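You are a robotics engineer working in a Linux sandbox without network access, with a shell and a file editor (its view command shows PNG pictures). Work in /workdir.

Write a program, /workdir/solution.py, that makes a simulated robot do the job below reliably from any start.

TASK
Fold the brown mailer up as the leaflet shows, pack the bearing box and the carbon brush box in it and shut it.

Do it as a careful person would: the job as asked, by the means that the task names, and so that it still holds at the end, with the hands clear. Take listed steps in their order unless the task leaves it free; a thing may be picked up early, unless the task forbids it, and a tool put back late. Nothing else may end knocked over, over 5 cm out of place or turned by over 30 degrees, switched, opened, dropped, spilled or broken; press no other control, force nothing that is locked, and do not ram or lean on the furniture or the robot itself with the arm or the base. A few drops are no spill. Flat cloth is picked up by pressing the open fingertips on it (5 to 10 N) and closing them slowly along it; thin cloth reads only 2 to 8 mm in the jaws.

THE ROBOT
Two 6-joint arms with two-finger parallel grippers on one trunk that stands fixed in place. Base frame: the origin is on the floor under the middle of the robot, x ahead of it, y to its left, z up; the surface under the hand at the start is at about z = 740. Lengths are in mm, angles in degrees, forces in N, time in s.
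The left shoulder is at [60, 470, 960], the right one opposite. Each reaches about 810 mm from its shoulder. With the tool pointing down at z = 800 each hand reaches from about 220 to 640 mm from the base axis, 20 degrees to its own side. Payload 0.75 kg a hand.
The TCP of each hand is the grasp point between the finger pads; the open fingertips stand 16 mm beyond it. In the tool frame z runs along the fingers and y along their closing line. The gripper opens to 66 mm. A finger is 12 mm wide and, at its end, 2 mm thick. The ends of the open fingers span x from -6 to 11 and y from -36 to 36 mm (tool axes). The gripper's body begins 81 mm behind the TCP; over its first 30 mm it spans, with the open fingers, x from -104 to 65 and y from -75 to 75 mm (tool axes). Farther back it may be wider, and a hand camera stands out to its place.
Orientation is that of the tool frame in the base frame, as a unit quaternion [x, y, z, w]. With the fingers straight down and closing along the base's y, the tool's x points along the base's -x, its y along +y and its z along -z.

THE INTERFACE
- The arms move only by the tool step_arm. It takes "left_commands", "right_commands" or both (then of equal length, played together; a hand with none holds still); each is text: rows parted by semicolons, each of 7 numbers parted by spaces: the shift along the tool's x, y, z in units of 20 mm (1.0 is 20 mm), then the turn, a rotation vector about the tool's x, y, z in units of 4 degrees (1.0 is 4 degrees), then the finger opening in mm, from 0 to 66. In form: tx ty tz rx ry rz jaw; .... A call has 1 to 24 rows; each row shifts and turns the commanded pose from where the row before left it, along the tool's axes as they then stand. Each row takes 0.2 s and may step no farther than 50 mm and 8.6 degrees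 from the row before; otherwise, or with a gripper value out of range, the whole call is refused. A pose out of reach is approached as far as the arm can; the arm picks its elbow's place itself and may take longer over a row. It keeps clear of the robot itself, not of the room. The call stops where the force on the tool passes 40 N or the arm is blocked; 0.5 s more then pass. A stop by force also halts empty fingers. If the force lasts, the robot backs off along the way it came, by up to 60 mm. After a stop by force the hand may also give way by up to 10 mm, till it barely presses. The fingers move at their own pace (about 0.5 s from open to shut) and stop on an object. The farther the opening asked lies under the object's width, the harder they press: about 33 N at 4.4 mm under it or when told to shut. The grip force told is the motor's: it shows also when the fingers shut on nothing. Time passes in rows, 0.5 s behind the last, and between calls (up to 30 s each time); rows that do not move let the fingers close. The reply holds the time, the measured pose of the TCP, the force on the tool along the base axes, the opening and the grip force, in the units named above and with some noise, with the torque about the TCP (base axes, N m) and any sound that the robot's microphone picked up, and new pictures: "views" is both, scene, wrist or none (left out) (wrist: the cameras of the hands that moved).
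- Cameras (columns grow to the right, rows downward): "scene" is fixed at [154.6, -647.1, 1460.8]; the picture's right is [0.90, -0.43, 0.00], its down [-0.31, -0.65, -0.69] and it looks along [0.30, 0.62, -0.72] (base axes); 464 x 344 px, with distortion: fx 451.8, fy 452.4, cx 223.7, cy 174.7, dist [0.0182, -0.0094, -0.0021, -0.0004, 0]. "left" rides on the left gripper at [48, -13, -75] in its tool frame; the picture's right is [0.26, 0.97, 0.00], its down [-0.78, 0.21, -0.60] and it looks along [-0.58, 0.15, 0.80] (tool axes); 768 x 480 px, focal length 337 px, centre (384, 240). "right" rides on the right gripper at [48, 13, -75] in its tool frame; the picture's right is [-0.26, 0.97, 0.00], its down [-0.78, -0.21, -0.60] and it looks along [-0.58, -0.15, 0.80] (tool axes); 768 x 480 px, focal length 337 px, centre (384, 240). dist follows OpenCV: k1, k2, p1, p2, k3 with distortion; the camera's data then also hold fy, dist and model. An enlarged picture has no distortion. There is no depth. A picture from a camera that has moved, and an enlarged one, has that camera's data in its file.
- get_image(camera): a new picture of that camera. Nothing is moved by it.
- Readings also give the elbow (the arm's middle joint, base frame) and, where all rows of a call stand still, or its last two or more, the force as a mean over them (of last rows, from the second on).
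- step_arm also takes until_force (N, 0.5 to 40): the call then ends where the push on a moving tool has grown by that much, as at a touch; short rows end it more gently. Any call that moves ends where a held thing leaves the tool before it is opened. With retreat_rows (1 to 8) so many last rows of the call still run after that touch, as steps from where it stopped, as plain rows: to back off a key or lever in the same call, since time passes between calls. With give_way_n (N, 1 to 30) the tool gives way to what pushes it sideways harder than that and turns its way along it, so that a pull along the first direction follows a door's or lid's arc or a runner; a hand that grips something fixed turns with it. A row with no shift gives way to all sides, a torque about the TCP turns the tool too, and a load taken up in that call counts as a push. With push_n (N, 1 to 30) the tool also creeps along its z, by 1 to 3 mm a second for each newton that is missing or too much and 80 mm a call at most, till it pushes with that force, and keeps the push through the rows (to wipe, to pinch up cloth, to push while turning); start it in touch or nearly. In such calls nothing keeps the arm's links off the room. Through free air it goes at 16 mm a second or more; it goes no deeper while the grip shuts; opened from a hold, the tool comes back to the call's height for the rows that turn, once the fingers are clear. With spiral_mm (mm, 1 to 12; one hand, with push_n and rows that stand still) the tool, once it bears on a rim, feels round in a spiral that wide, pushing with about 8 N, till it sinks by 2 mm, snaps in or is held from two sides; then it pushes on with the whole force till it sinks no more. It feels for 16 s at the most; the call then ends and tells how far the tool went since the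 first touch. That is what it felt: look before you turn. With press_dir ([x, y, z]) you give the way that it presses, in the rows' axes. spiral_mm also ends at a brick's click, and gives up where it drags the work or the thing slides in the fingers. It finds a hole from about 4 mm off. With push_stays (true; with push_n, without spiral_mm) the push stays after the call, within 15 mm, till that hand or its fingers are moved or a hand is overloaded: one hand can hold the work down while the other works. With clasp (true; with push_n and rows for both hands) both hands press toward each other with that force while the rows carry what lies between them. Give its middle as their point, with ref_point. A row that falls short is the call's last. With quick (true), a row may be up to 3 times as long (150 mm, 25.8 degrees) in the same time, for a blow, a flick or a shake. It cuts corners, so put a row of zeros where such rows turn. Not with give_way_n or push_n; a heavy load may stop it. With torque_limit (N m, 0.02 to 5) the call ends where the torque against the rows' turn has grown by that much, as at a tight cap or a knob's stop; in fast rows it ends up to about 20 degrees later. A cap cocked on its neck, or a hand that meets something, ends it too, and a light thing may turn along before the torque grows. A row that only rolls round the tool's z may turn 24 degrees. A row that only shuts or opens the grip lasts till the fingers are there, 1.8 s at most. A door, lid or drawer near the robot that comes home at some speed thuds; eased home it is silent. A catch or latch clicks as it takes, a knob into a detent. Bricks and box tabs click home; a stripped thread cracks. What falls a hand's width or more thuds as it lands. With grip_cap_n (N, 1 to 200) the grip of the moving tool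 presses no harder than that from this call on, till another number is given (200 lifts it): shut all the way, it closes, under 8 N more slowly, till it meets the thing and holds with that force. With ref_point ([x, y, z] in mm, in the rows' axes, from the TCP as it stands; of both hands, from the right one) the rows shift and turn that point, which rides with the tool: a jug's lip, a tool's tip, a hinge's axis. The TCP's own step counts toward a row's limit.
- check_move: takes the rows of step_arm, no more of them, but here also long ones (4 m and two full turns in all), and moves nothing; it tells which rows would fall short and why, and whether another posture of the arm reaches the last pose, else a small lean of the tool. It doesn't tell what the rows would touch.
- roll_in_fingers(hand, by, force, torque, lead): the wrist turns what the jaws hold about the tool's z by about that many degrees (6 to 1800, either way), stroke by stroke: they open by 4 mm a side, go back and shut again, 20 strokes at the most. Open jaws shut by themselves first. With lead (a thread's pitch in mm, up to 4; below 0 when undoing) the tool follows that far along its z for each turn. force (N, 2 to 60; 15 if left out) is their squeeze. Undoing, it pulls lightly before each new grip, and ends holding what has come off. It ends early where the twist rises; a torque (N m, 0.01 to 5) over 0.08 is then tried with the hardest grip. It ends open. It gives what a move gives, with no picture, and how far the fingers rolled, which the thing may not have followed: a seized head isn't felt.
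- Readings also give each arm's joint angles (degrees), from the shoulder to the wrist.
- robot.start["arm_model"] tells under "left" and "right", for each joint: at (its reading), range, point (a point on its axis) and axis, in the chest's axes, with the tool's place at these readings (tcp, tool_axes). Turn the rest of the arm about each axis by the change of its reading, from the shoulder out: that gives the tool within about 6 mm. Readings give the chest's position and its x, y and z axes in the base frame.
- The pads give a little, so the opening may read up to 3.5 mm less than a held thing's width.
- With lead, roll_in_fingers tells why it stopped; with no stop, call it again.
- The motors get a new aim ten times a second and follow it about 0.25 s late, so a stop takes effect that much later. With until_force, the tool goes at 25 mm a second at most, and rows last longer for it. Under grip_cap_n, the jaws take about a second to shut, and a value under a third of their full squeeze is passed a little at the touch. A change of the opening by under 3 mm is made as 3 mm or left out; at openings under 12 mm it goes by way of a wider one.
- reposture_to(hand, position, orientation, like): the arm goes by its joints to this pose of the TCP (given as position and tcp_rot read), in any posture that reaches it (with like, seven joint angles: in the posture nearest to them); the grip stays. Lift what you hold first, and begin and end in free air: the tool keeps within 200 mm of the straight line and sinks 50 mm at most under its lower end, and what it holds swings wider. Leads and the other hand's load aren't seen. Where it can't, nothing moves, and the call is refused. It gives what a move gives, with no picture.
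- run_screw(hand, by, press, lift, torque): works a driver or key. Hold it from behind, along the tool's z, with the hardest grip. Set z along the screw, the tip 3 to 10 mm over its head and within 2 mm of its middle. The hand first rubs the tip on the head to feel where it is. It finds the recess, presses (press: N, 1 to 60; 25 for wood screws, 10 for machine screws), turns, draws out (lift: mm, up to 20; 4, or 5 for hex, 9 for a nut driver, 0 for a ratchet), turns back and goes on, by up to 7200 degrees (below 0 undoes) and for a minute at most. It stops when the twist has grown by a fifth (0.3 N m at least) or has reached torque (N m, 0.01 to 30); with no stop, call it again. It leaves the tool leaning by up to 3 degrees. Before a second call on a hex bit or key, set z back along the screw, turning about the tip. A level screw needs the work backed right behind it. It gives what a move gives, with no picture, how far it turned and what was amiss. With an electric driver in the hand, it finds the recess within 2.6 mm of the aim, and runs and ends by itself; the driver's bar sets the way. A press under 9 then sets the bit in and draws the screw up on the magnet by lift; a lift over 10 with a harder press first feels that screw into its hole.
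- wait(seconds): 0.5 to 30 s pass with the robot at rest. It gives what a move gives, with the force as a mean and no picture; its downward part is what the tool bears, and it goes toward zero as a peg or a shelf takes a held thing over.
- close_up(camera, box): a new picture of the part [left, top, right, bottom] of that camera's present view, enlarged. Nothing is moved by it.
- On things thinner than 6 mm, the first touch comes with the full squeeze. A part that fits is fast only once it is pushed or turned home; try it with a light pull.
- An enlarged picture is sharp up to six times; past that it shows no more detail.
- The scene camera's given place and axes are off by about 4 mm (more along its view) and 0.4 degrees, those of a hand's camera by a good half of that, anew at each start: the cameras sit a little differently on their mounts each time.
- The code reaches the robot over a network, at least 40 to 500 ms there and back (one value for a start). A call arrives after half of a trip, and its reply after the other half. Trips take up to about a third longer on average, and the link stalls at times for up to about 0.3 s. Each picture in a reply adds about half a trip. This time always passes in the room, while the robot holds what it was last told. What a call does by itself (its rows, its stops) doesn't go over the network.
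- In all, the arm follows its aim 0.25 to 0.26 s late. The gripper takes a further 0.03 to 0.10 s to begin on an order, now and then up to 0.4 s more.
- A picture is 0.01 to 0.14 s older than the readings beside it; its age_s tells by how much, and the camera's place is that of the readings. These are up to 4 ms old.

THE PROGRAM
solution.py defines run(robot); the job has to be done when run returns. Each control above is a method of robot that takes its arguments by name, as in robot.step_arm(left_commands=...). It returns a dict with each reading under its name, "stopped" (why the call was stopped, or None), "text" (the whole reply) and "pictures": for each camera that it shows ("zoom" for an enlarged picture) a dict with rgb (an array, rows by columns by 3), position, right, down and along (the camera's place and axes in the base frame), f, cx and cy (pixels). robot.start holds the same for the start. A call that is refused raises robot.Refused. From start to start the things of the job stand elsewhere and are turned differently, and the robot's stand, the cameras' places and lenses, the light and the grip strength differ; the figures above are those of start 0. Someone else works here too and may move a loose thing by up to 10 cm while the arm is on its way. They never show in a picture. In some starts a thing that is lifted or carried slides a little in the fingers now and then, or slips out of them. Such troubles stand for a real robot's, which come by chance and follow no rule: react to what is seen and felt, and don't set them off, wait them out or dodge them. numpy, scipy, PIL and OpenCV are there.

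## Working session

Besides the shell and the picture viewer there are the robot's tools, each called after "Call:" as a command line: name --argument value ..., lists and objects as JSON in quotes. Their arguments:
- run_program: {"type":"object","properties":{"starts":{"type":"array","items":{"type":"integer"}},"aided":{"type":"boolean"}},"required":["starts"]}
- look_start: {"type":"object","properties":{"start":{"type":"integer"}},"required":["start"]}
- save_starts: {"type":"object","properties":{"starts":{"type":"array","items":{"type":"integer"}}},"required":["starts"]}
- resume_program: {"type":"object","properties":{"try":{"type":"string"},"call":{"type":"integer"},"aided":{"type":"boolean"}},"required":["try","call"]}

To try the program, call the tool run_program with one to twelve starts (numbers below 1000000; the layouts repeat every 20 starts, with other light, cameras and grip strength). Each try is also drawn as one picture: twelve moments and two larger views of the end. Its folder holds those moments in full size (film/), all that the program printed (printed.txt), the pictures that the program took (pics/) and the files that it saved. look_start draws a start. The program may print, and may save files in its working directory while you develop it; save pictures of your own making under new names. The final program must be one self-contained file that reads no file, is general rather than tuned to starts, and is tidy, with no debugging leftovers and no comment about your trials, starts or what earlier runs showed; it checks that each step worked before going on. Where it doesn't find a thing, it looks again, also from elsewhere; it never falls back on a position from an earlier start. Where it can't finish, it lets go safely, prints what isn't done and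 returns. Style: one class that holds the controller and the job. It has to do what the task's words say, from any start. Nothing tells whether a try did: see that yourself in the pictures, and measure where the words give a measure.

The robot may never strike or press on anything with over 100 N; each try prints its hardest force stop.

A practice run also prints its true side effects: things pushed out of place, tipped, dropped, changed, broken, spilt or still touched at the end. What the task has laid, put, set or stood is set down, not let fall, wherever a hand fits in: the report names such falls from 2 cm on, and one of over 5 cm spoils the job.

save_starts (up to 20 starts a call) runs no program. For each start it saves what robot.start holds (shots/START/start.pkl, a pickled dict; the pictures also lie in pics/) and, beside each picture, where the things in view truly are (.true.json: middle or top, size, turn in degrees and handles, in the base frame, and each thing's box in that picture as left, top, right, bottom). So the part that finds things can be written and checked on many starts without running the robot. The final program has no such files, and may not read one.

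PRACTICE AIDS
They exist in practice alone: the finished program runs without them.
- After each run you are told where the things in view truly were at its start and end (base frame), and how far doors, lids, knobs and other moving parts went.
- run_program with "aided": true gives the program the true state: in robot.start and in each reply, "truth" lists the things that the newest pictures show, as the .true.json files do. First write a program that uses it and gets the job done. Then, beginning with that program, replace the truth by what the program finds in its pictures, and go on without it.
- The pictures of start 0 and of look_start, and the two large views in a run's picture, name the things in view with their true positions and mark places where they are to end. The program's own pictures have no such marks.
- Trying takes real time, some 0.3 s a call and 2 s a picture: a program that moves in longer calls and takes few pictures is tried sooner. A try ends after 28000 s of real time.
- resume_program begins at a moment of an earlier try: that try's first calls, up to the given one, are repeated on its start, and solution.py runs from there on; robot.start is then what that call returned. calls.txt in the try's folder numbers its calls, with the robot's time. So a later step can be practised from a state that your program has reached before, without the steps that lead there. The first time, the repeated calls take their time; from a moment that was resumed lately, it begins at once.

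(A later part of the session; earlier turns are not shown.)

```bash
cd /workdir; wc -l src/*; cat src/5_job.py
```

```text
  277 src/1_head.py
  175 src/2_see.py
  312 src/3_arms.py
  138 src/4_sight.py
  539 src/5_job.py
  101 src/dev_hooks.py
 1542 total
    # ---------------------------------------------------------------- working the card

    def hold(self, hand, x, y, azimuth, tilt, roll=0, weight=25, z=None):
        """Holds the mailer down with the shut fingertips."""
        down = self.point(hand, vec(x, y, z or BOARD + 5 * cos_sin(tilt)[1]), azimuth, tilt, roll)
        way = [above(down, 50, 70), above(down, 12), down]
        self.travel(hand, way)
        self.move(hand, way[:2], grip_cap_n=200)
        self.check_unmoved(hand)
        self.settle(hand)
        self.move(hand, [down], 4)
        for _ in range(3):
            self.bear(hand, down, weight)
            if abs(self.reply[hand + "_force"][2] - weight) < 3:
                break

    def start_crease(self, sites, out, length, squeeze, weight=27, drag=4):
        """Lifts a flat panel: one fingertip presses inside its crease, the other pinches its edge, and the hand rolls.

        A site is a hand and a point of the edge, which lies by length from the crease in the direction out."""
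        def pose(hand, edge, facing, angle, shift=0, up=0, push=0):
            c, s = cos_sin(angle)
            line, x = (64 + length * (c - 1)) * out + (length * s - BOARD) * EZ, np.cross(out, EZ)
            return self.at(hand, edge + (shift - 64) * out + (BOARD + up - min(0, length * s)) * EZ, np.cross(line, x),
                           facing * x, np.linalg.norm(line), -out, -push * EZ)

        def course(*way):
            return [pose(*way, 0, 5, 110)] + [pose(*way, angle) for angle in range(0, 55, 9)]

        def cap(angle):
            return max(8, squeeze * (1, 1.2, 0.8)[self.tries % 3] * np.interp(angle, (2, 10, 22, 34), (0.7, 1, 1, 0.5)))

        def short():
            return apply(self.aimed(hand) - self.tool(hand), TIP) @ inward

        way = self.best_way([(*site, facing) for site in sites for facing in (1, -1)], course)
        hand, roll = way[0], partial(pose, *way)
        inward = -self.box[:3, :3] @ (out * (SIDE[hand], 1, 1))
        self.travel(hand, course(*way))
        self.move(hand, [roll(-2, 5, 40), roll(-2, 5, 6)], grip_cap_n=cap(0))
        self.check_unmoved(hand)
        self.settle(hand)
        self.move(hand, [roll(-2, 5, 0, 4), roll(-2, -3, 0, 4)], 2)
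        shift = -3 - max(0, short())
        self.move(hand, [roll(-2, shift, 0, 4)], 2)
        shift = min(-2, shift + short())
        self.move(hand, [roll(0, shift, 0, 4)], 2)
        self.bear(hand, roll(1, shift), weight)
        self.bear(hand, (roll(1.3, shift)[0], 55.5), weight, drag * inward, stay=2)
        play, pinch = roll(1.3)[1] - self.grip(hand), min(55.5, self.grip(hand) - 9)
        for angle in range(6, 55, 4):
            T, jaw, _ = roll(angle, shift)
            if (play > 8 or not self.bear(hand, (T, pinch), weight, drag * inward, gripping=True, grip_cap_n=cap(angle))
                    or jaw - play - self.grip(hand) > 4.5):
                break
        here = self.aimed(hand), min(66, self.reply[hand + "_grip_width"] + 4), -8 * EZ
        self.move(hand, [here], stay=1, grip_cap_n=200)
        self.move(hand, [above(here, 8)], 5)
        self.move(hand, [roll(angle, 0, 40)], 15)
        self.move(hand, [roll(angle / 2, 0, 110)], 15)

    def start_back(self):
        """Starts the crease of the back wall by one of its ears."""
        self.start_crease([(hand, vec(x, 108.3, 0)) for hand, x in product(HANDS, (102, -102))], EY, 52, 17)

    def start_front(self):
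        self.start_crease([(hand, vec(x, -111.4, 0)) for hand, x in product(HANDS, (60, -60))], -EY, 55, 12, 26, 6)

    def start_side(self, hand):
        self.start_crease([(hand, vec(207.4, 0, 0))], EX, 56, 8, 25, 2)

    def drag(self):
        """Pinches the strip of floor between two slots and slides the blank toward its site, as far as one hand can."""
        def pose(hand, side, wrist, x=0, z=1.5, jaw=25, push=2, part=0):
            T, jaw, force = self.at(hand, vec(86.5 * side - 4.7 * wrist + x, 0, z + 2.4), lean(90 - 90 * wrist, 27), wrist * EX,
                                    jaw, force=-push * EZ)
            return blend(self.box, self.site, part) @ inverse(self.box) @ T, jaw, force

        def course(hand, *grasp):
            path = [pose(hand, *grasp, 0, 90, 54)] + [pose(hand, *grasp, part=part) for part in np.linspace(0, 1, 11)]
            while path and (self.strain(hand, path) > 0 or self.posture(hand, path) is None):
                path.pop()
            return path

        way, path = max((((hand, side, wrist), course(hand, side, wrist)) for wrist, side, hand in product((1, -1), (1, -1), HANDS)),
                        key=lambda found: len(found[1]))
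        if len(path) < 3:
            raise Failed("no hand can slide the blank")
        hand, grasp = way[0], partial(pose, *way)
        self.travel(hand, path)
        self.move(hand, [grasp(0, z, 54, 0) for z in (30, 8)])
        self.check_unmoved(hand)
        self.settle(hand)
        self.move(hand, [grasp(0, 3, 54, 0)] + [grasp(x, 1.5, 54, 6) for x in (0, -5, 5, 0)], 3)
        self.move(hand, [grasp(push=6)], stay=4, grip_cap_n=16)
        if self.grip(hand) > 30:
            self.move(hand, path[1:], 8, gripping=True)
            self.box = on_bench(*place_of(self.aimed(hand) @ inverse(path[1][0]) @ self.box))
        here = self.aimed(hand), 50, -3 * EZ
        self.move(hand, [here], stay=2, grip_cap_n=200)
        self.move(hand, [above(here, 10)], 3)
        self.move(hand, [above(here, 80)])

    def shift(self):
        """Takes the mailer by its front wall, coming in under the tuck flap, and slides it to its site."""
        def pose(hand, part, y=0, z=35, jaw=0):
            T, jaw, force = self.at(hand, vec(27, y - 56.5, z), lean(0, 5), EX, jaw)
            return blend(self.box, self.site, part) @ inverse(self.box) @ T, jaw, force

        def entry(hand):
            return [pose(hand, 0, y, z, 64) for y, z in ((-35, 110), (-22, 70), (-18, 46), (0, 35))]

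        def course(hand):
            return entry(hand) + [pose(hand, part) for part in np.linspace(0, 1, 6)]

        hand, = self.best_way([(hand,) for hand in HANDS], course)
        self.travel(hand, course(hand))
        self.move(hand, entry(hand)[:2], 15)
        self.check_unmoved(hand)
        self.move(hand, entry(hand)[2:], 10)
        self.settle(hand)
        self.move(hand, [pose(hand, 0)], stay=5, grip_cap_n=16)
        self.move(hand, course(hand)[4:], 8)
        self.settle(hand)
        self.box = self.site
        self.move(hand, entry(hand)[-1:], stay=2, grip_cap_n=200)
        self.move(hand, entry(hand)[::-1], 12)

    def front_wall(self, hand):
        """Scoops the front wall up with one of the open fingers and bends it far over, so that it springs back upright."""
        def pose(angle, reach, tilt, jaw, push=0):
            c, s = cos_sin(angle)
            z = turn(EY * np.interp(angle, (45, 120), (0, 18))) @ turn(EX * tilt) @ -EZ
            return self.at(hand, vec(60, -56.5 - reach * c - 1.5 * s, 1.5 + reach * s - 1.5 * c), z, EX, jaw, -EY, push * vec(0, s, c))

        keys = [(2, 62, 23, 66, 0), (2, 47, 25, 66, 0), (22, 45, 28, 66, 3), (45, 44, 28, 60, 4), (90, 42, 20, 40, 5),
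                (120, 44, 15, 30, 6), (138, 46, 10, 20, 6), (149.5 + 3 * self.tries, 46, 8, 20, 12)]
        way = [pose(60, 110, 15, 66), pose(20, 68, 20, 66), pose(*keys[0])]
        if self.seen["front"] > 55:
            keys = keys_from(keys, self.seen["front"] - 25)
            way = [above(pose(*keys[0]), up) for up in (70, 0)]
        self.hold(OTHER[hand], 55, 15, 20, 42)
        self.travel(hand, way + [pose(*key) for key in keys])
        self.move(hand, way, 12)
        self.sweep(hand, pose, keys, 6)
        self.press(hand, pose(*keys[-1]), 26)
        self.call("wait", seconds=6)
        self.sweep(hand, pose, [keys[-1], (140, 46, 10, 20, 5), (110, 44, 18, 30, 2), (78, 46, 22, 30, 0), (80, 110, 15, 30, 0)])
        self.withdraw(OTHER[hand])
        self.angles.update({"front": 88, "left front ear": -25, "right front ear": -25})

    def behind_lid(self, hand, angle, reach, x, azimuth, tilt, roll=0, forward=0, down=0):
        """Waypoint of the fingertips on the outside of the back wall and the lid, when these stand at that angle."""
        c, s = cos_sin(angle)
        return self.point(hand, vec(x, 56.5 + reach * c + 3.5 * s, 1.5 + reach * s - 3.5 * c), azimuth, tilt, roll,
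                          vec(0, -forward, -down))

    def lift_lid(self, hand):
        """Reaches under the lid from the side and sets it upright, while the other hand holds the floor."""
        pose = partial(self.behind_lid, hand)
        keys = [(5, 115, 165, 10, 50, 0, 0, 0), *UNDER_LID, (88, 70, 45, 35, 76, -10, 0, 0), (60, 85, 62, 27, 80, -25, 0, 0),
                (37, 100, 88, 22, 75, 0, 0, 0), (36, 110, 170, 22, 72, 0, 0, 0)]
        way = [pose(40, 150, 190, 10, 50), pose(*keys[0])]
        self.hold(OTHER[hand], 30, -17, -15, 28, roll=190)
        self.travel(hand, way + [pose(*key) for key in keys])
        self.move(hand, way, 15)
        self.sweep(hand, pose, keys)
        self.withdraw(OTHER[hand])
        self.angles["back"] = 45

    def back_wall(self, hand):
        """Bends the back wall far over the floor, while the other hand holds a side flap."""
        pose = partial(self.behind_lid, hand)
        keys = keys_from([*UNDER_LID, (100, 70, 46, 38, 70, 0, 3, 3), (122, 60, 34, 38, 58, 0, 3, 4), (137, 52, 26, 32, 48, 0, 3, 6),
                          (152 + 3 * self.tries, 47, 24, 20, 38, 0, 1, 12)], np.clip(self.seen["back"] - 14, 5, 70))
        way = [pose(*keys[0][:2], x, *keys[0][3:6]) for x in (170, keys[0][2])]
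        self.hold(OTHER[hand], 115, -12, -8, 49, weight=32)
        self.travel(hand, way + [pose(*key) for key in keys])
        self.move(hand, way, 15)
        self.sweep(hand, pose, keys)
        self.press(hand, pose(*keys[-1]), 18)
        self.call("wait", seconds=6)
        self.sweep(hand, pose, [keys[-1], (140, 50, 35, 28, 45, 0, 0, 4), (110, 55, 45, 36, 60, 0, 0, 0), (70, 60, 60, 32, 70, 0, 0, 0)])
        self.move(hand, [pose(65, 65, 200, 25, 55)])
        self.withdraw(OTHER[hand])
        self.angles.update({"back": 86, "left back ear": -15, "right back ear": -15})

    def pinch_flap(self, hand, name, root, keys):
        """Pushes a flap of an upright wall round with one finger and pinches it against the wall, which the other finger backs."""
        side, name = np.sign(root[1]), f"{hand} {name}"

        def pose(angle, reach, height, azimuth, tilt, clear):
            c, s = cos_sin(angle)
            tip = vec(*root, height) + reach * vec(c, -side * s, 0) + 2 * vec(s, side * c, 0)
            return self.at(hand, tip, lean(azimuth, tilt), heading(azimuth, 90), np.clip(58 + clear - side * tip[1], 0, 66), -side * EY)

        way = [above((pose(*keys[0])[0], 0), up, back) for up, back in ((40, 60), (0, 0))]
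        self.travel(hand, way + [pose(*key) for key in keys])
        self.move(hand, way, 15)
        self.sweep(hand, pose, keys)
        self.call("wait", seconds=4)
        T, jaw, _ = pose(*keys[-1])
        out = T[:3, 1] * np.sign(T[:3, 1] @ self.box[:3, 1] * side)
        self.move(hand, [(frame(p=out * (jaw - width) / 2) @ T, width, NO_FORCE) for width in np.linspace(jaw, 64, 7)[1:]])
        wide = frame(p=out * (jaw - 58) / 2) @ T, 66
        self.move(hand, [above(wide, 0, back) for back in (0, 85)], 12)
        self.angles[name] = 88

    def ears(self, hand):
        """Turns in those of the two ears on the hand's side that still stand out."""
        back, front = (self.seen[f"{hand} {name} ear"] for name in ("back", "front"))
        self.hold(OTHER[hand], 30, -25, -13, 20, roll=194)
        if back < 55:
            self.pinch_flap(hand, "back ear", (90, 56.5), [(min(-52, back - 32), 46, 27, -18, 52, 4), (30, 44, 28, -14, 48, 6), (90, 38, 36, -10, 51, 16),
                                                           (105, 35, 38, -8, 55, 16), (120, 32, 39, -5, 60, 3), (152, 31, 39, -3, 65, -2)])
        if front < 55:
            self.pinch_flap(hand, "front ear", (90, -56.5), [(min(-50, front - 32), 46, 28, 0, 20, 4), (30, 44, 28, 0, 22, 6), (90, 38, 30, 0, 22, 14),
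                                                             (105, 36, 31, 0, 21, 14), (120, 34, 32, 0, 20, 3), (152, 33, 32, 0, 20, -2)])
        self.withdraw(OTHER[hand])

    def side_wall(self, hand):
        """Scoops a side flap up with the outer finger, rolls it over the ears with the inner one and pinches it shut."""
        def pose(finger, outer, top, inner, reach, gap, depth, tilt, roll, jaw, push=0):
            T, z = fold({"right outer": outer, "right top": top, "right inner": inner})["right inner"], lean(0, tilt)
            return self.at(hand, apply(T, [155.1 + reach, -11, -gap]) + depth * z, z, turn(-EZ * roll) @ EY, jaw, finger * EX, push * T[:3, 2])

        def pinch(x, tilt, jaw, push):
            return self.at(hand, vec(x, -11, 15), lean(0, tilt), EY, jaw, force=-push * EZ)

        lift = [(1, 0, 0, 24, 60, 0, 17, 15, 15, 66), (1, 0, 0, 24, 52, 0, 14, 15, 15, 66), (1, 12, 8, 34, 52, 0, 14, 12, 12, 60),
                (1, 35, 14, 42, 38, 0, 0, 12, 8, 40), (1, 65, 14, 44, 38, 0, 0, 12, 4, 26), (1, 92, 14, 44, 38, 0, 0, 12, 4, 26)]
        change = [lift[-2], (1, 38, 2, 25, 38, 4, 0, 12, 8, 40), (1, 38, 2, 25, 38, 4, -40, 12, 8, 40)]
        behind = [(-1, 35, 2, 25, 38, 14, depth, 12, 8, 66) for depth in (-45, 0)]
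        over = [(-1, 35, 2, 25, 7, 14, 0, 12, 8, 66, 0), (-1, 60, 3, 30, 2, 3, 0, 12, 4, 66, 0), (-1, 90, 6, 34, 2, 0.5, 0, 12, 0, 66, 2),
                (-1, 90, 18, 46, 6, 0, 0, 12, 0, 66, 9), (-1, 90, 35, 48, 11.5, -1, 0, 12, 0, 66, 13), (-1, 90, 60, 46, 18, -1, 0, 12, 0, 66, 10),
                (-1, 90, 85, 44, 25, -1, 0, 12, 0, 66, 7), (-1, 90, 92, 44, 32, 0, 0, 12, 0, 66, 5),
                (-1, 90, 90, 50, 42, 0, 0, 8, 0, 48, 4), (-1, 90, 90, 72, 44, 0, 0, -2, 0, 26, 3)]
        flat, clicks = self.seen[hand + " outer"] < 35, self.clicks
        way = [pose(*key) for key in ([(1, 0, 0, 24, 64, 0, -60, 15, 15, 66), lift[0]] if flat else behind)]
        self.hold(OTHER[hand], 28, -25, -13, 20, roll=194)
        self.travel(hand, way + [pose(*key) for key in lift + over])
        self.move(hand, way, 15)
        if flat:
            self.sweep(hand, pose, lift)
            self.move(hand, [pose(*key) for key in change + behind], 15)
        self.move(hand, [pose(*over[0])], 15)
        self.sweep(hand, pose, over[:3], 6)
        self.settle(hand)
        self.sweep(hand, pose, over[2:-1], 6)
        self.move(OTHER[hand], [(self.aimed(OTHER[hand]), 0, -15 * EZ)])
        self.sweep(hand, pose, over[-2:], 6)
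        self.sweep(hand, pinch, [(85, -2, 20, 0), (86, -2, 3, 0)])
        for _ in range(3):
            self.sweep(hand, pinch, [(86, -2, 3, 0), (89, 10, 3, -2), (90, -4, 3, 10)])
            if self.clicks >= clicks + 2:
                break
        self.sweep(hand, pinch, [(90, -4, 3, 10), (90, -4, 3, 16), (90, 0, 30, 0)])
        self.move(hand, [above(pinch(90, 0, 30, 0), 85)])
        self.withdraw(OTHER[hand])
        self.angles.update({f"{hand} {name}": 90 for name in ("outer", "top", "inner")})

    def lock_side(self, hand):
        """Presses on top of a rolled side wall, so that its tabs click into the floor's slots."""
        def pose(z, push=0):
            return self.at(hand, vec(87.5, -11, z), -EZ, EY, force=-push * EZ)

        self.travel(hand, [pose(130), pose(58)])
        self.move(hand, [pose(66)])
        self.check_unmoved(hand)
        self.settle(hand)
        self.move(hand, [pose(58, 3), pose(58, 20 + 5 * self.tries)], 3, stay=2)
        self.move(hand, [pose(66)], 5)
        self.move(hand, [pose(130)])
        self.pressed.add(hand)
        self.angles.update({hand + " top": 90, hand + " inner": 90})

    def hold_goods(self, hand):
        """Holds the mailer down by the small box on the hand's own side."""
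        self.hold(hand, 33, 0, -90, 25, roll=181, z=21.5)

    def tuck(self):
        """Takes the tuck flap loosely between the fingers, from the side, and turns it about its crease."""
        def pose(angle, lead, x, jaw):
            T = fold({"back": 89, "tuck": angle})["tuck"]
            return self.at("right", apply(T, [x, 250, 1.5]), -EX, turn(EX * lead) @ T[:3, :3] @ -EY, jaw)

        start, end = self.seen["tuck"], 115 + 4 * self.tries
        keys = [(start, 0, 140, 40), (start, 0, 58, 40), (start, 0, 58, 7), (start + 10, 20, 58, 7), (80, 24, 58, 7), (end, 24, 58, 7)]
        self.hold_goods("left")
        self.travel("right", [pose(*key) for key in keys])
        self.sweep("right", pose, keys)
        self.call("wait", seconds=3)
        self.sweep("right", pose, [keys[-1], (62, 5, 58, 7), (58, 0, 58, 28), (58, 0, 140, 28)])
        self.withdraw("left")
        self.angles["tuck"] = 57

    def wing(self, hand):
        """Starts the crease of a wing by turning it between the fingers, as the lid would yield to a push; then pinches it round."""
        def pose(angle, reach, jaw):
            c, s = cos_sin(angle)
            return self.at(hand, vec(82 + reach * c, 58 - reach * s, 112), lean(-angle, 70), heading(-angle, 90), jaw)

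        start = self.seen[hand + " wing"]
        keys = [(start, 72, 40), (start, 13, 40), (start, 13, 6), (53, 13, 6), (22, 13, 6), (18, 13, 34), (18, 72, 34)]
        self.hold_goods(OTHER[hand])
        if abs(start) < 15:
            self.travel(hand, [pose(*key) for key in keys])
            self.sweep(hand, pose, keys)
        self.pinch_flap(hand, "wing", (82, 56.5), [(min(start, 0) - 25, 36, 103, 0, 70, 4), (30, 36, 103, 0, 70, 4), (90, 35, 104, 0, 70, 8),
                                                   (105, 33, 105, 0, 70, 8), (120, 31, 106, 0, 70, 3), (150, 30, 106, 0, 70, -2)])
        self.withdraw(OTHER[hand])

    def shut(self):
        """One finger leads the lid down while the other bends the tuck flap in behind the front wall."""
        def pose(lid, behind, tilt, jaw, gap=0, back=0, down=0):
            T = fold({"back": 89, "lid": lid})["lid"]
            z = turn(EX * tilt) @ lean(0, np.interp(lid, (0, 54), (28, 15)))
            return self.at("right", apply(T, [5, 221.1 - behind, -gap]), z, EX, jaw, EY, vec(0, back, -down))

        keys = keys_from([(0, 12, 10, 34, 46, 0, 0), (25, 26, 4, 34, 31, -2, 0), (50, 34, 0, 34, 22, -1, 1), (55, 11, 2, 34, 1, 0, 2),
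                          (56, 17, 16, 34, 0, 2, 2), (56, 22, 27, 29, 0, 5, 2), (65, 22, 34, 29, 0, 5, 2), (73, 22, 39, 29, 0, 5, 3),
                          (76, 22, 22, 52, 0, 0, 4), (84, 24, 5, 56, 0, 0, 5), (92, 25, 0, 56, 0, 0, 7)], np.clip(self.seen["lid"] - 5, 0, 45))
        way = [above(pose(*keys[0]), up) for up in (70, 0)]
        self.hold("left", 88, 0, 0, 45, roll=-90, weight=13, z=59)
        self.travel("right", way + [pose(*key) for key in keys])
        self.move("right", way, 15)
        self.site = None  # Under the lid, the front wall can't be taken any more to slide the mailer.
        self.sweep("right", pose, keys, 6)
        self.withdraw("left")
        self.call("wait", seconds=3)
        self.sweep("right", pose, [keys[-1], (92, 25, 0, 56, 15, 0, 0), (92, 25, 0, 56, 90, 0, 0)])
        self.angles.update({"lid": 90, "tuck": 88})

    # ---------------------------------------------------------------- the small boxes

    def carry(self, name, target):
        """Takes a small box by its sides and sets it down at the target."""
        shape = GOODS[name][0]
        width, length, _ = shape["size"]
        R, wide = aim(lean(-90, 12), EY), min(66, width + 20)

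        def pose(place, up, jaw=0, ahead=0):
            return place @ frame(R, vec(0, ahead, 6 + up) - R @ TIP), jaw, NO_FORCE

        def turns():
            return [self.goods[name] @ frame(turn(EZ * yaw)) for yaw in range(0, 360, 90 if width == length else 180)]

        def course(hand, start):
            return [pose(start, 115, 66, (28, 0, 50)[self.tries % 3]), pose(start, 0)]

        def set_down(place):
            self.move(hand, [pose(place, -1)], 8, stay=1)
            self.move(hand, [pose(place, 0, width + 7)], stay=2, grip_cap_n=200)
            self.move(hand, [pose(place, 65, width + 7), pose(place, 110, width + 7, -40)], 12)
            self.goods[name] = place

        if self.goods.get(name) is None:
            self.find(name)
        delivery = [pose(target, 85, ahead=-30), pose(target, 0)]
        hands = [hand for hand in HANDS if self.strain(hand, delivery) < 40 and self.posture(hand, delivery) is not None]
        hand, start = self.best_way(list(product(hands, turns())), course)
        self.travel(hand, course(hand, start))
        if start[2, 3] < TABLE + 1:
            self.goods[name] = spot(shape, self.picture(hand), 0, start)
            if self.goods[name] is None or not any(near(start, place, 25, 20) for place in turns()):
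                raise Failed(f"the {name} is no longer where it was")
        start = min(turns(), key=lambda place: np.linalg.norm(place[:3, :3] - start[:3, :3]))
        self.move(hand, [pose(start, 70, wide), pose(start, 30, wide)])
        self.settle(hand)
        self.move(hand, [pose(start, 0, wide)], 8)
        self.goods[name] = None
        self.move(hand, [pose(start, 0)], stay=5, grip_cap_n=20)
        self.move(hand, [pose(start, 85)], 15, gripping=True)
        if abs(self.grip(hand) - width) > 5:
            raise Failed(f"the {name} isn't in the fingers")
        self.travel(hand, delivery)
        self.move(hand, [pose(target, 65)], gripping=True)
        if abs(self.grip(hand) - width) > 5:
            raise Failed(f"the {name} has slipped out")
        try:
            self.check_unmoved(hand)
        except Failed:
            self.travel(hand, [pose(start, 85), pose(start, 0)])
            set_down(start)
            raise
        self.settle(hand)
        set_down(target)

    def choose_sites(self):
        """Chooses the hand that lifts the lid, where the bench is barer, and where the mailer stands for each part of the job."""
        self.bench = [*self.views.values(), *filter(None, [self.look_down(hand, *place) for hand in HANDS for place in ((540, 330), (430, 220))])]
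        zone = np.array(list(product(range(450, 600, 10), range(200, 380, 10), [TABLE])))
        card = apply(self.box, surface(self.angles))

        def clutter(hand):
            points = zone * (1, -SIDE[hand], 1)
            return cluttered(self.bench, points[np.linalg.norm((points[:, None] - card)[..., :2], axis=2).min(1) > 30])

        self.lead = min(HANDS, key=clutter)
        s = -SIDE[self.lead]
        self.sites = dict(creases=on_bench(351, 10 * s, -90), walls=on_bench(388, 30 * s, 12 * s - 90), box=on_bench(385, 5 * s - 5, -88))

    def make_room(self, name):
        """Moves a small box to bare bench nearby if it lies where the blank or a hand is to go."""
        shape, hand, _ = GOODS[name]
        card, stops = surface(self.angles), [self.box, *self.sites.values()]
        reach = list(product(np.arange(120, 290, 20) * SIDE[self.lead], range(115, 240, 20), [0]))
        swept = np.concatenate([apply(blend(a, b, part), card[card[:, 2] < 35]) for a, b in zip(stops, stops[1:]) for part in np.linspace(0, 1, 6)]
                               + [apply(self.sites["walls"], reach)])

        def clearance(place, points=swept):
            return (np.abs(apply(inverse(place), points)[:, :2]) - shape["size"][:2] / 2).max(1)

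        def merit(place):
            foot = apply(place, np.array(list(product(np.linspace(-0.7, 0.7, 7), np.linspace(-0.7, 0.7, 7), [0]))) * shape["size"])
            return (min(clearance(place).min(), 32) - 80 * cluttered(self.bench, foot[clearance(self.goods[name], foot) > 12])
                    - 0.03 * np.linalg.norm(place[:3, 3] - self.goods[name][:3, 3]))

        self.find(name)
        places = [on_bench(x, -y * SIDE[hand], -90) for x in range(290, 551, 10) for y in range(160, 401, 10) if np.hypot(x - 100, y - 470) < 530]
        best = max(places, key=merit)
        if clearance(self.goods[name]).min() > 16 or merit(best) < merit(self.goods[name]) + 4:
            return self.cleared.add(name)
        self.carry(name, best)

    def berth(self, name):
        return self.box @ frame(p=(*GOODS[name][2], BOARD))

    def is_packed(self, name):
        """Whether the small box is seen to lie in its place, clear of where the lid's flaps go."""
        shape, own, _ = GOODS[name]
        if self.goods[name] is None or self.goods[name][2, 3] < TABLE + 1:
            return False
        place = spot(shape, self.views[OTHER[own]], BOARD, self.berth(name))
        self.goods[name] = self.berth(name) if place is None else place
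        x, y, _ = apply(inverse(self.box) @ self.goods[name], shape["corners"][:, 1:]).T
        return place is not None and np.abs(x).max() < 76 and y.min() > -45 and near(self.berth(name), place, (9, 15, 9), 181)

    # ---------------------------------------------------------------- the job

    def back_off(self):
        """Lets go and draws both hands back."""
        for hand in sorted(set(HANDS) - set(self.parked), key=lambda hand: -self.force[hand][2]):
            with suppress(Failed):
                if self.reply[hand + "_grip_width"] > 2:
                    self.move(hand, [(self.tool(hand), 66, NO_FORCE)], stay=3, grip_cap_n=200)
                if self.tool(hand)[2, 3] < 960:
                    self.withdraw(hand)

    def endure(self, action):
        """Runs the action, and backs off if it fails; tells if it ran through."""
        try:
            action()
            return True
        except (Failed, self.robot.Refused) as trouble:
            print("Trouble:", trouble)
            self.back_off()
            return False

    def attempt(self, action, worked=()):
        self.endure(action)
        if self.calibrated and not any(self.endure(partial(self.look, worked)) for _ in range(2)):
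            raise Failed("the mailer is lost from sight")

    def achieve(self, what, done, action, worked=(), tries=4):
        """Does the action, with the mailer at its site, till a look shows that it is done."""
        for self.tries in range(tries):
            if done():
                return
            for _ in range(5):
                if self.site is not None and not near(self.site, self.box, (16, 9, 9), 4):
                    self.attempt(self.shift if self.angles["front"] > 60 and not self.rocked else self.drag)
            self.attempt(action, worked)
        if not done():
            raise Failed(f"{what} didn't work")

    def bend(self, least, action, tries=4):
        """Does the action till these creases are bent by at least so much."""
        self.achieve("bending the " + " and the ".join(least), lambda: all(least[name] <= self.angles[name] < 120 for name in least),
                     action, least, tries)

    def prepare(self):
        self.achieve("calibrating the arms", lambda: self.calibrated, self.calibrate)
        self.achieve("looking over the bench", lambda: self.sites, self.choose_sites)
        for name in GOODS:
            self.achieve(f"moving the {name} aside", lambda: name in self.cleared, partial(self.make_room, name), tries=5)
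        self.site = self.sites["creases"]
        self.bend({"back": 11}, self.start_back, 12)
        for hand in HANDS:
            self.bend({hand + " inner": 14}, partial(self.start_side, hand), 12)

    def raise_walls(self):
        self.site = self.sites["walls"]
        self.bend({"front": 11}, self.start_front, 12)
        self.bend({"front": 84}, partial(self.front_wall, OTHER[self.lead]))
        self.bend({"back": 30}, partial(self.lift_lid, self.lead))
        self.bend({"back": 84}, partial(self.back_wall, self.lead))

    def turn_ears_in(self):
        self.site = self.sites["box"]
        for hand in HANDS:
            ears = hand + " front ear", hand + " back ear"
            self.bend(dict.fromkeys(ears, 55), partial(self.ears, hand))
            for angles in self.angles, self.seen:
                angles.update(dict.fromkeys(ears, 88))

    def roll_sides(self):
        for hand in HANDS:
            clicks = self.clicks
            self.bend({hand + " outer": 78, hand + " top": 50, hand + " inner": 50}, partial(self.side_wall, hand))
            self.achieve(f"locking the {hand} side wall", lambda: hand in self.pressed and self.clicks >= clicks + 2, partial(self.lock_side, hand))

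    def pack(self):
        for name in GOODS:
            self.achieve(f"packing the {name}", partial(self.is_packed, name), lambda: self.carry(name, self.berth(name)), tries=6)

    def close(self):
        self.bend({"tuck": 52}, self.tuck)
        for hand in reversed(HANDS):
            self.bend({hand + " wing": 65}, partial(self.wing, hand))
        self.bend({"lid": 80, "tuck": 70}, self.shut)

    def run(self):
        stages = {"starting the creases": self.prepare, "raising the front and back walls": self.raise_walls,
                  "turning the ears in": self.turn_ears_in, "rolling the side walls over": self.roll_sides,
                  "packing the two boxes": self.pack, "shutting the lid": self.close}
        for what in list(stages):
            try:
                stages[what]()
            except Failed as trouble:
                self.back_off()
                print(f"Stopped, as {trouble}. Not done: {', '.join(stages)}.")
                return
            del stages[what]
        print("The mailer is folded, packed and shut.")


def run(robot):
    MailerPacker(robot).run()
```

```bash
cd /workdir; cat src/4_sight.py; cat src/2_see.py
```

```text
    # ---------------------------------------------------------------- looking

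    def picture(self, hand):
        self.call("wait", seconds=0.5)
        picture = self.call("get_image", camera=hand)["pictures"][hand]
        view = dict(picture, rgb=np.asarray(picture["rgb"], np.float32), eye=self.eye(hand, self.joints(hand), self.errors[hand]))
        if hand not in self.grey:
            self.grey[hand] = bench_colour(view)
        return dict(view, grey=self.grey[hand])

    def visit(self, hand, waypoint):
        """Takes a picture from the waypoint; gives None if the hand can't get there safely."""
        q = self.posture(hand, [waypoint])
        if q is None or abs(q[4]) < 10 or self.strain(hand, [waypoint]) > 30 or self.room(hand, q, self.obstacles(hand)).min() < 15:
            return None
        self.travel(hand, [waypoint])
        return self.picture(hand)

    def park(self, hand):
        """Takes the hand out of the way, to where its camera sees the mailer from the side."""
        y = np.clip(self.box[1, 3], -70, 70)
        post = looking(hand, vec(330, y - 300 * SIDE[hand], 1075), vec(385, y, TABLE + 50), EZ)
        if hand not in self.parked or not near(self.parked[hand], post[0], 25, 5):
            self.travel(hand, [post])
            self.parked[hand] = post[0]

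    def survey(self):
        for hand in sorted(HANDS, key=lambda hand: hand in self.parked):
            self.park(hand)
        self.views = {hand: self.picture(hand) for hand in HANDS}

    def fit(self, views, worked):
        """Fits the mailer to the views, as it lies on its floor or has rocked back onto its lid; tells if that was clear."""
        creases = [25 if name in worked or angle != self.seen[name] else 3 if name == "back" else 1.5
                   for name, angle in self.angles.items()]
        hinge, back, found = vec(0, 56.5, 0), self.angles["back"], []
        for searches, rocked in product(([(12, 5)], [(50, 20), (12, 5)]), (False, True) if 5 < back < 50 else (False,)):
            rock, box = about(EX, hinge, -back * rocked), self.box
            for shift, twist in searches:
                pose, angles, share, _ = locate(MAILER, views, box @ rock, [shift, shift, 0, 2.4 * rocked, 0, twist, *creases],
                                                self.angles, box @ frame(p=hinge * (back < 50)))
                box = on_bench(*place_of(pose @ inverse(rock)))
            found.append((share, box, angles, rocked))
            if share > 0.8:
                break
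        share, *state = max(found, key=lambda fit: fit[0])
        if share > 0.6:
            self.box, self.angles, self.rocked = state
            self.seen = dict(self.angles)
        return share > 0.6

    def look(self, worked=()):
        """Finds how the mailer stands and how its creases are bent, above all those that were worked on."""
        self.survey()
        views = list(self.views.values())
        if self.fit(views, worked):
            return
        for hand in HANDS:
            views += filter(None, [self.visit(hand, looking(hand, vec(240, -140 * SIDE[hand], 1090), self.box[:3, 3], EZ))])
            self.park(hand)
        self.survey()
        if not self.fit(views, worked) and not self.fit(views, self.angles):
            raise Failed("the mailer can't be made out")

    def check_unmoved(self, hand):
        """While the hand is at work, the other one checks, if it is parked, that nobody has moved the mailer."""
        if OTHER[hand] in self.parked and not self.rocked:
            before = self.views[OTHER[hand]]
            old, new = (tint(view, "brown")["votes"] for view in (before, self.picture(OTHER[hand])))
            mailer = shadow(before, MAILER, self.box @ np.array(list(fold(self.seen).values())), 0.25)
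            if min((mailer * (old > 0.4) * (new < -0.4)).sum(), ((old < -0.4) * (new > 0.4)).sum()) > 0.02 * mailer.sum():
                raise Failed("the mailer has been moved")

    def calibrate(self):
        """Learns the errors of both arms from how the flat blank looks from many sides."""
        self.errors, sights = {hand: np.zeros(len(ARM_SPREAD)) for hand in HANDS}, []

        def note(hand, view):
            guesses = [self.box] if sights else (locate(MAILER, [view], on_bench(360, 0, yaw), [70, 70, 0, 0, 0, 15])[0]
                                                 for yaw in range(-90, 270, 45))
            for guess in guesses:
                pose, _, share, information = locate(MAILER, [view], guess, [12, 12, 12, 4, 4, 4], pivot=view["eye"])
                if share > 0.7:
                    doubt = np.linalg.inv(information) / 4 + np.diag([0.25] * 3 + [0.06] * 3) ** 2
                    sights.append((hand, self.joints(hand), inverse(pose) @ view["eye"], np.linalg.cholesky(np.linalg.inv(doubt)).T))
                    return self.adjust(sights, guess)

        self.survey()
        for hand in HANDS:
            note(hand, self.views[hand])
        for hand in HANDS:
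            x, y, mirror = self.box[0, 3], np.clip(self.box[1, 3], -100, 100), vec(1, SIDE[hand], 1)
            for eye, target, up in VANTAGES:
                view = self.visit(hand, looking(hand, mirror * eye + (0, y / 3, TABLE), mirror * (*target, 0) + (x, y, TABLE),
                                                mirror * heading(up, 90)))
                if view:
                    note(hand, view)
            self.park(hand)
            self.views[hand] = self.picture(hand)
            self.check_unmoved(hand)
            if sum(sight[0] == hand for sight in sights) < 5:
                raise Failed(f"the {hand} camera saw too little of the mailer")
        self.calibrated = True

    def adjust(self, sights, box):
        """Fits the arms' errors and the blank's place to the sights: hand, joint readings, eye in the blank's frame, weights."""
        def unpack(x):
            return dict(zip(HANDS, x[3:].reshape(2, -1))), box @ nudge(np.r_[x[:2], 0, 0, 0, x[2]])

        def misses(x):
            errors, pose = unpack(x)
            return np.concatenate([x / np.r_[60, 60, 10, ARM_SPREAD, ARM_SPREAD]]
                                  + [weights @ offset_of(inverse(self.eye(hand, q, errors[hand])) @ pose @ eye)
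                                     for hand, q, eye, weights in sights])

        x = np.r_[0, 0, 0, self.errors["left"], self.errors["right"]]
        now = misses(x)
        slopes = np.stack([(misses(x + 0.01 * e) - now) / 0.01 for e in np.eye(len(x))], 1)
        for _ in range(3):
            x = x - np.linalg.lstsq(slopes, misses(x), rcond=None)[0]
        self.errors, self.box = unpack(x)

    def look_down(self, hand, x, y):
        """Takes a picture of the bench so far ahead and to the hand's side, if it can."""
        target = vec(x, -y * SIDE[hand], TABLE)
        return self.visit(hand, looking(hand, target + (-130, 0, 320), target, -EX))

    def find(self, name):
        """Looks over the bench for a small box, first on its own side."""
        shape, own, _ = GOODS[name]
        places = np.roll([(490, 290), (400, 230), (430, 400), (560, 380), (540, 160), (340, 120)], -(self.tries % 3), 0)
        for hand, place in product((own, OTHER[own]), places):
            view = self.look_down(hand, *place)
            self.goods[name] = view and spot(shape, view, 0)
            if self.goods[name] is not None:
                return
        raise Failed(f"the {name} can't be found")

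# -------------------------------------------------------------------- pictures

def project(view, points):
    d = (np.asarray(points, float) - view["eye"][:3, 3]) @ view["eye"][:3, :3]
    z = np.maximum(d[..., 2], 15.0)
    x, y = d[..., 0] / z, d[..., 1] / z
    if view.get("dist") is not None and len(view["dist"]) == 5:
        k1, k2, p1, p2, k3 = view["dist"]
        r = np.minimum(x * x + y * y, 2.0)
        s = 1 + r * (k1 + r * (k2 + r * k3))
        x, y = x * s + 2 * p1 * x * y + p2 * (r + 2 * x * x), y * s + p1 * (r + 2 * y * y) + 2 * p2 * x * y
    return np.stack([view["cx"] + view["f"] * x, view["cy"] + view.get("fy", view["f"]) * y], -1)


def sample(image, uv, outside=0.0):
    return ndimage.map_coordinates(image, [uv[..., 1], uv[..., 0]], order=1, cval=outside)


def bench_grid(step, height=0):
    """Points all over the part of the bench that the hands can reach."""
    return np.stack(np.meshgrid(np.arange(210, 621, step), np.arange(-560, 561, step), TABLE + height, indexing="ij"), -1)[:, :, 0]


def colours_at(view, points):
    return np.stack([sample(view["rgb"][..., k], project(view, points)) for k in range(3)], 1)


def bench_colour(view):
    """Colour of the grey bench in a camera's picture: the cooler of the two that make up the middle of the bench."""
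    points = bench_grid(6).reshape(-1, 3)
    colours = colours_at(view, points[np.abs(points[:, 1]) < 270])
    colours = colours[colours.max(1) > 0.45 * np.percentile(colours.max(1), 95)]
    warmth = np.log((colours[:, 0] + 5) / (colours[:, 2] + 5))
    card = np.percentile(warmth, 85)
    return np.median(colours[np.abs(warmth - card + 0.47) < 0.15], 0)


def cluttered(views, points):
    """The share of these points of the bench that none of the views shows to be bare."""
    colours = np.array([np.log((colours_at(view, points) + 6) / (view["grey"] + 6)) for view in views])
    return ((np.ptp(colours, axis=2) > 0.12) | (colours.mean(2) < -0.8)).all(0).sum() / max(len(points), 1)


def tint(view, colour):
    """Adds to the view how far each pixel has that colour, where that can't be told, and a small picture of votes.

    The small boxes' colours are taken against their surroundings, and their labels and glare count as paint too."""
    def ground(values):
        small = cv2.resize(np.clip(128 + 80 * (values - values.mean()), 0, 255).astype(np.uint8), None, fx=0.25, fy=0.25)
        small = cv2.medianBlur(small, 2 * int(13 * view["f"] / (view["eye"][2, 3] - TABLE)) + 1)
        return values.mean() + (cv2.resize(small, values.shape[::-1]) - 128.0) / 80

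    if colour not in view:
        rgb = cv2.GaussianBlur(view["rgb"], (0, 0), 0.8) * (view["grey"].mean() / view["grey"]).astype(np.float32)
        red, green, blue = np.log(rgb + 6).transpose(2, 0, 1)
        light = rgb.max(2) / np.percentile(rgb[::4, ::4].max(2), 85)
        if colour == "brown":
            hue = paint = np.clip((red - blue - 0.06) / 0.42, 0, 1)
        else:
            if colour == "blue":
                hue = np.clip((blue - red - np.maximum(ground(blue - red), -0.35) - 0.12) / 0.55, 0, 1)
            else:
                yellow = np.maximum(green - blue - 2.5 * np.maximum(red - green, 0), 0)
                hue = np.clip((red - green - ground(red - green) - yellow - 0.05) / 0.28, 0, 1)
            paint = np.clip(hue + np.clip((blue - ground(blue) - 0.12) / 0.35, 0, 1), 0, 1)
        dark = (light < 0.2) | (light < 0.42) & (np.abs(red - blue) < 0.4)
        dark = cv2.morphologyEx(dark.astype(np.uint8), cv2.MORPH_OPEN, np.ones((5, 5)))
        view[colour] = dict(hue=hue, paint=paint, hidden=cv2.dilate(dark, np.ones((7, 7))).astype(np.float32),
                            votes=cv2.resize(np.where(dark, 0, 2 * paint - 1), None, fx=0.25, fy=0.25, interpolation=cv2.INTER_AREA))
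    return view[colour]


def shadow(view, shape, frames, scale):
    """Mask of where the thing shows in the picture, at that scale."""
    mask = np.zeros(np.round(np.array(view["rgb"].shape[:2]) * scale).astype(int), np.uint8)
    slabs = shape["corners"][:, 0].astype(int)
    middle, half = placed(frames, shape["corners"]), frames[slabs, :3, 2] * shape["thickness"] / 2
    corners = np.round(((project(view, np.r_[middle + half, middle - half]) + 0.5) * scale - 0.5) * 8).astype(np.int32)
    for face in np.split(corners, np.flatnonzero(np.diff(np.r_[slabs, slabs + len(frames)])) + 1):
        cv2.fillPoly(mask, [face], 1, shift=3)
    return mask


def contour(view, shape, frames):
    """The points of the thing's edges that stand out against the background: slab, place, pixel and outward normal."""
    slabs = shape["edges"][:, 0].astype(int)
    middle, turns = placed(frames, shape["edges"]), frames[slabs, :3, :3]
    along = project(view, middle + np.einsum("nij,nj->ni", turns, shape["edges"][:, 4:])) - project(view, middle)
    across = along[:, ::-1] * (1, -1) / (np.linalg.norm(along, axis=1, keepdims=True) + 1e-9)
    half = turns[:, :, 2] * shape["thickness"] / 2
    half *= np.sign(((project(view, middle + half) - project(view, middle)) * across).sum(1))[:, None]
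    slabs, points, normals = np.r_[slabs, slabs], np.r_[middle + half, middle - half], np.r_[across, -across]
    uv, mask, hidden = project(view, points), shadow(view, shape, frames, 2), tint(view, shape["colour"])["hidden"]
    blocked = sum(sample(mask, 2 * (uv + d * normals) + 0.5, 1) + sample(hidden, uv + (d - 2) * normals, 1) for d in (1, 4))
    return [values[blocked == 0] for values in (slabs, points, uv, normals)]


def edge_gaps(paint, uv, normals, reach):
    """How far along each normal the colour ends, and whether it clearly does."""
    steps = np.arange(-reach - 1, reach + 1.01, 0.5)
    profile = sample(paint, uv[:, None] + steps[:, None] * normals[:, None])
    fall, steps = profile[:, :-4] - profile[:, 4:], steps[2:-2]
    best = (fall * (1 - 0.4 * np.abs(steps) / reach)).argmax(1)
    peak = np.maximum(fall - 0.5 * fall[np.arange(len(uv)), best, None], 0) * (np.abs(steps - steps[best, None]) < 2.1)
    return peak @ steps / (peak.sum(1) + 1e-9), peak.max(1, initial=0) > 0.08


def locate(shape, views, pose, spread, angles=None, pivot=None, search=True):
    """Fits a thing to pictures, first by its area and then by its edges.

    spread tells how far off the guess may be: shift and turn about the pivot, then each crease. Gives the pose, the
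    angles, the share of the edges that were found in their place, and the information on the pose."""
    names = list(shape["panels"])
    pivot = pose if pivot is None else pivot
    guess = np.r_[np.zeros(6), [(angles or {}).get(name, 0.0) for name in names]]
    spread = np.r_[spread, np.zeros(len(guess) - len(spread))] + 1e-3
    x = guess.copy()

    def frames_of(x):
        return pivot @ nudge(x) @ inverse(pivot) @ pose @ np.array(list(fold(dict(zip(names, x[6:])), shape).values()))

    def score(x):
        frames = frames_of(x)
        votes = sum((tint(view, shape["colour"])["votes"] * shadow(view, shape, frames, 0.25)).sum() for view in views)
        return votes - np.abs((x - guess) / spread) @ np.where(np.arange(len(x)) < 6, 1.5, 6)

    best = score(x)
    for part, count in ((0.5, 5), (0.5, 5), (0.25, 2), (0.12, 1), (0.12, 1), (0.06, 1)) if search else ():
        for step in np.diag(part * spread)[spread > 2.5]:
            best, x = max([(best, x)] + [(score(x + k * step), x + k * step) for k in range(-count, count + 1) if k],
                          key=lambda found: found[0])

    hinges = np.array([(k, *point, *axis) for k, (_, point, axis, _) in enumerate(shape["panels"].values())])
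    for reach in (12, 9, 6, 4, 3, 2.5) if search else (5, 4, 3, 2.5):
        frames, base = frames_of(x), pivot @ nudge(x)
        hinge_points, hinge_axes = placed(frames, hinges), np.einsum("nij,nj->ni", frames[:, :3, :3], hinges[:, 4:])
        rows, gaps, found = [], [], []
        for view in views:
            slabs, points, uv, normals = contour(view, shape, frames)
            slope = np.stack([((project(view, points + e) - uv) * normals).sum(1) for e in np.eye(3)], 1)
            swing = (np.cross(points[:, None] - hinge_points, slope[:, None]) * hinge_axes).sum(2) * shape["carries"][slabs]
            rows.append(np.c_[slope @ pivot[:3, :3], np.radians(np.c_[np.cross(points - base[:3, 3], slope) @ pivot[:3, :3], swing])])
            gap, clear = edge_gaps(view[shape["colour"]]["paint"], uv, normals, reach)
            gaps.append(gap)
            found.append(clear)
        J, gaps, found = np.concatenate(rows), np.concatenate(gaps), np.concatenate(found)
        misses = gaps
        for _ in range(4):
            weights = found / (1 + (4 * misses / reach) ** 2)
            information = J.T @ (J * weights[:, None]) + np.diag(spread ** -2.0)
            step = np.linalg.solve(information, J.T @ (weights * gaps) + (guess - x) / spread ** 2)
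            misses = gaps - J @ step
        x = x + step
    share = (found & (np.abs(misses) < 1.5)).sum() / max(len(found), 0.05 * len(shape["edges"]), 20)
    return frames_of(x)[0], dict(zip(names, x[6:])), share, information[:6, :6]


def spot(shape, view, height, guess=None):
    """Finds a small box that lies at that height over the bench by its coloured rim, near the guess if there is one."""
    width, length, top = shape["size"]
    grid = bench_grid(2, height + top)
    hue = sample(tint(view, shape["colour"])["hue"], project(view, grid))
    allowed = guess is None or np.linalg.norm((grid - guess[:3, 3])[..., :2], axis=2) < 24
    patch = np.stack(np.mgrid[-70:71:2, -70:71:2], -1)
    found = []
    for yaw in range(0, 90 if width == length else 180, 10):
        out = (np.abs(patch @ turn(EZ * yaw)[:2, :2]) - (width / 2, length / 2)).max(2)
        zones = (np.abs(out + 1.5) < 1.6, 1), (np.abs(out - 13) < 4, -1), (out < -12, -0.4)
        match = allowed * cv2.filter2D(hue, -1, sum(sign * zone / zone.sum() for zone, sign in zones))
        found.append((match.max(), *grid.reshape(-1, 3)[match.argmax(), :2], yaw))
    match, *place = max(found)
    pose, _, share, _ = locate(shape, [view], frame(p=EZ * height) @ on_bench(*place), [4, 4, 0, 0, 0, 6], search=False)
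    return pose if (match > 0.3 and match + share > 1.1 if guess is None else match > 0.12 and share > 0.42) else None
```

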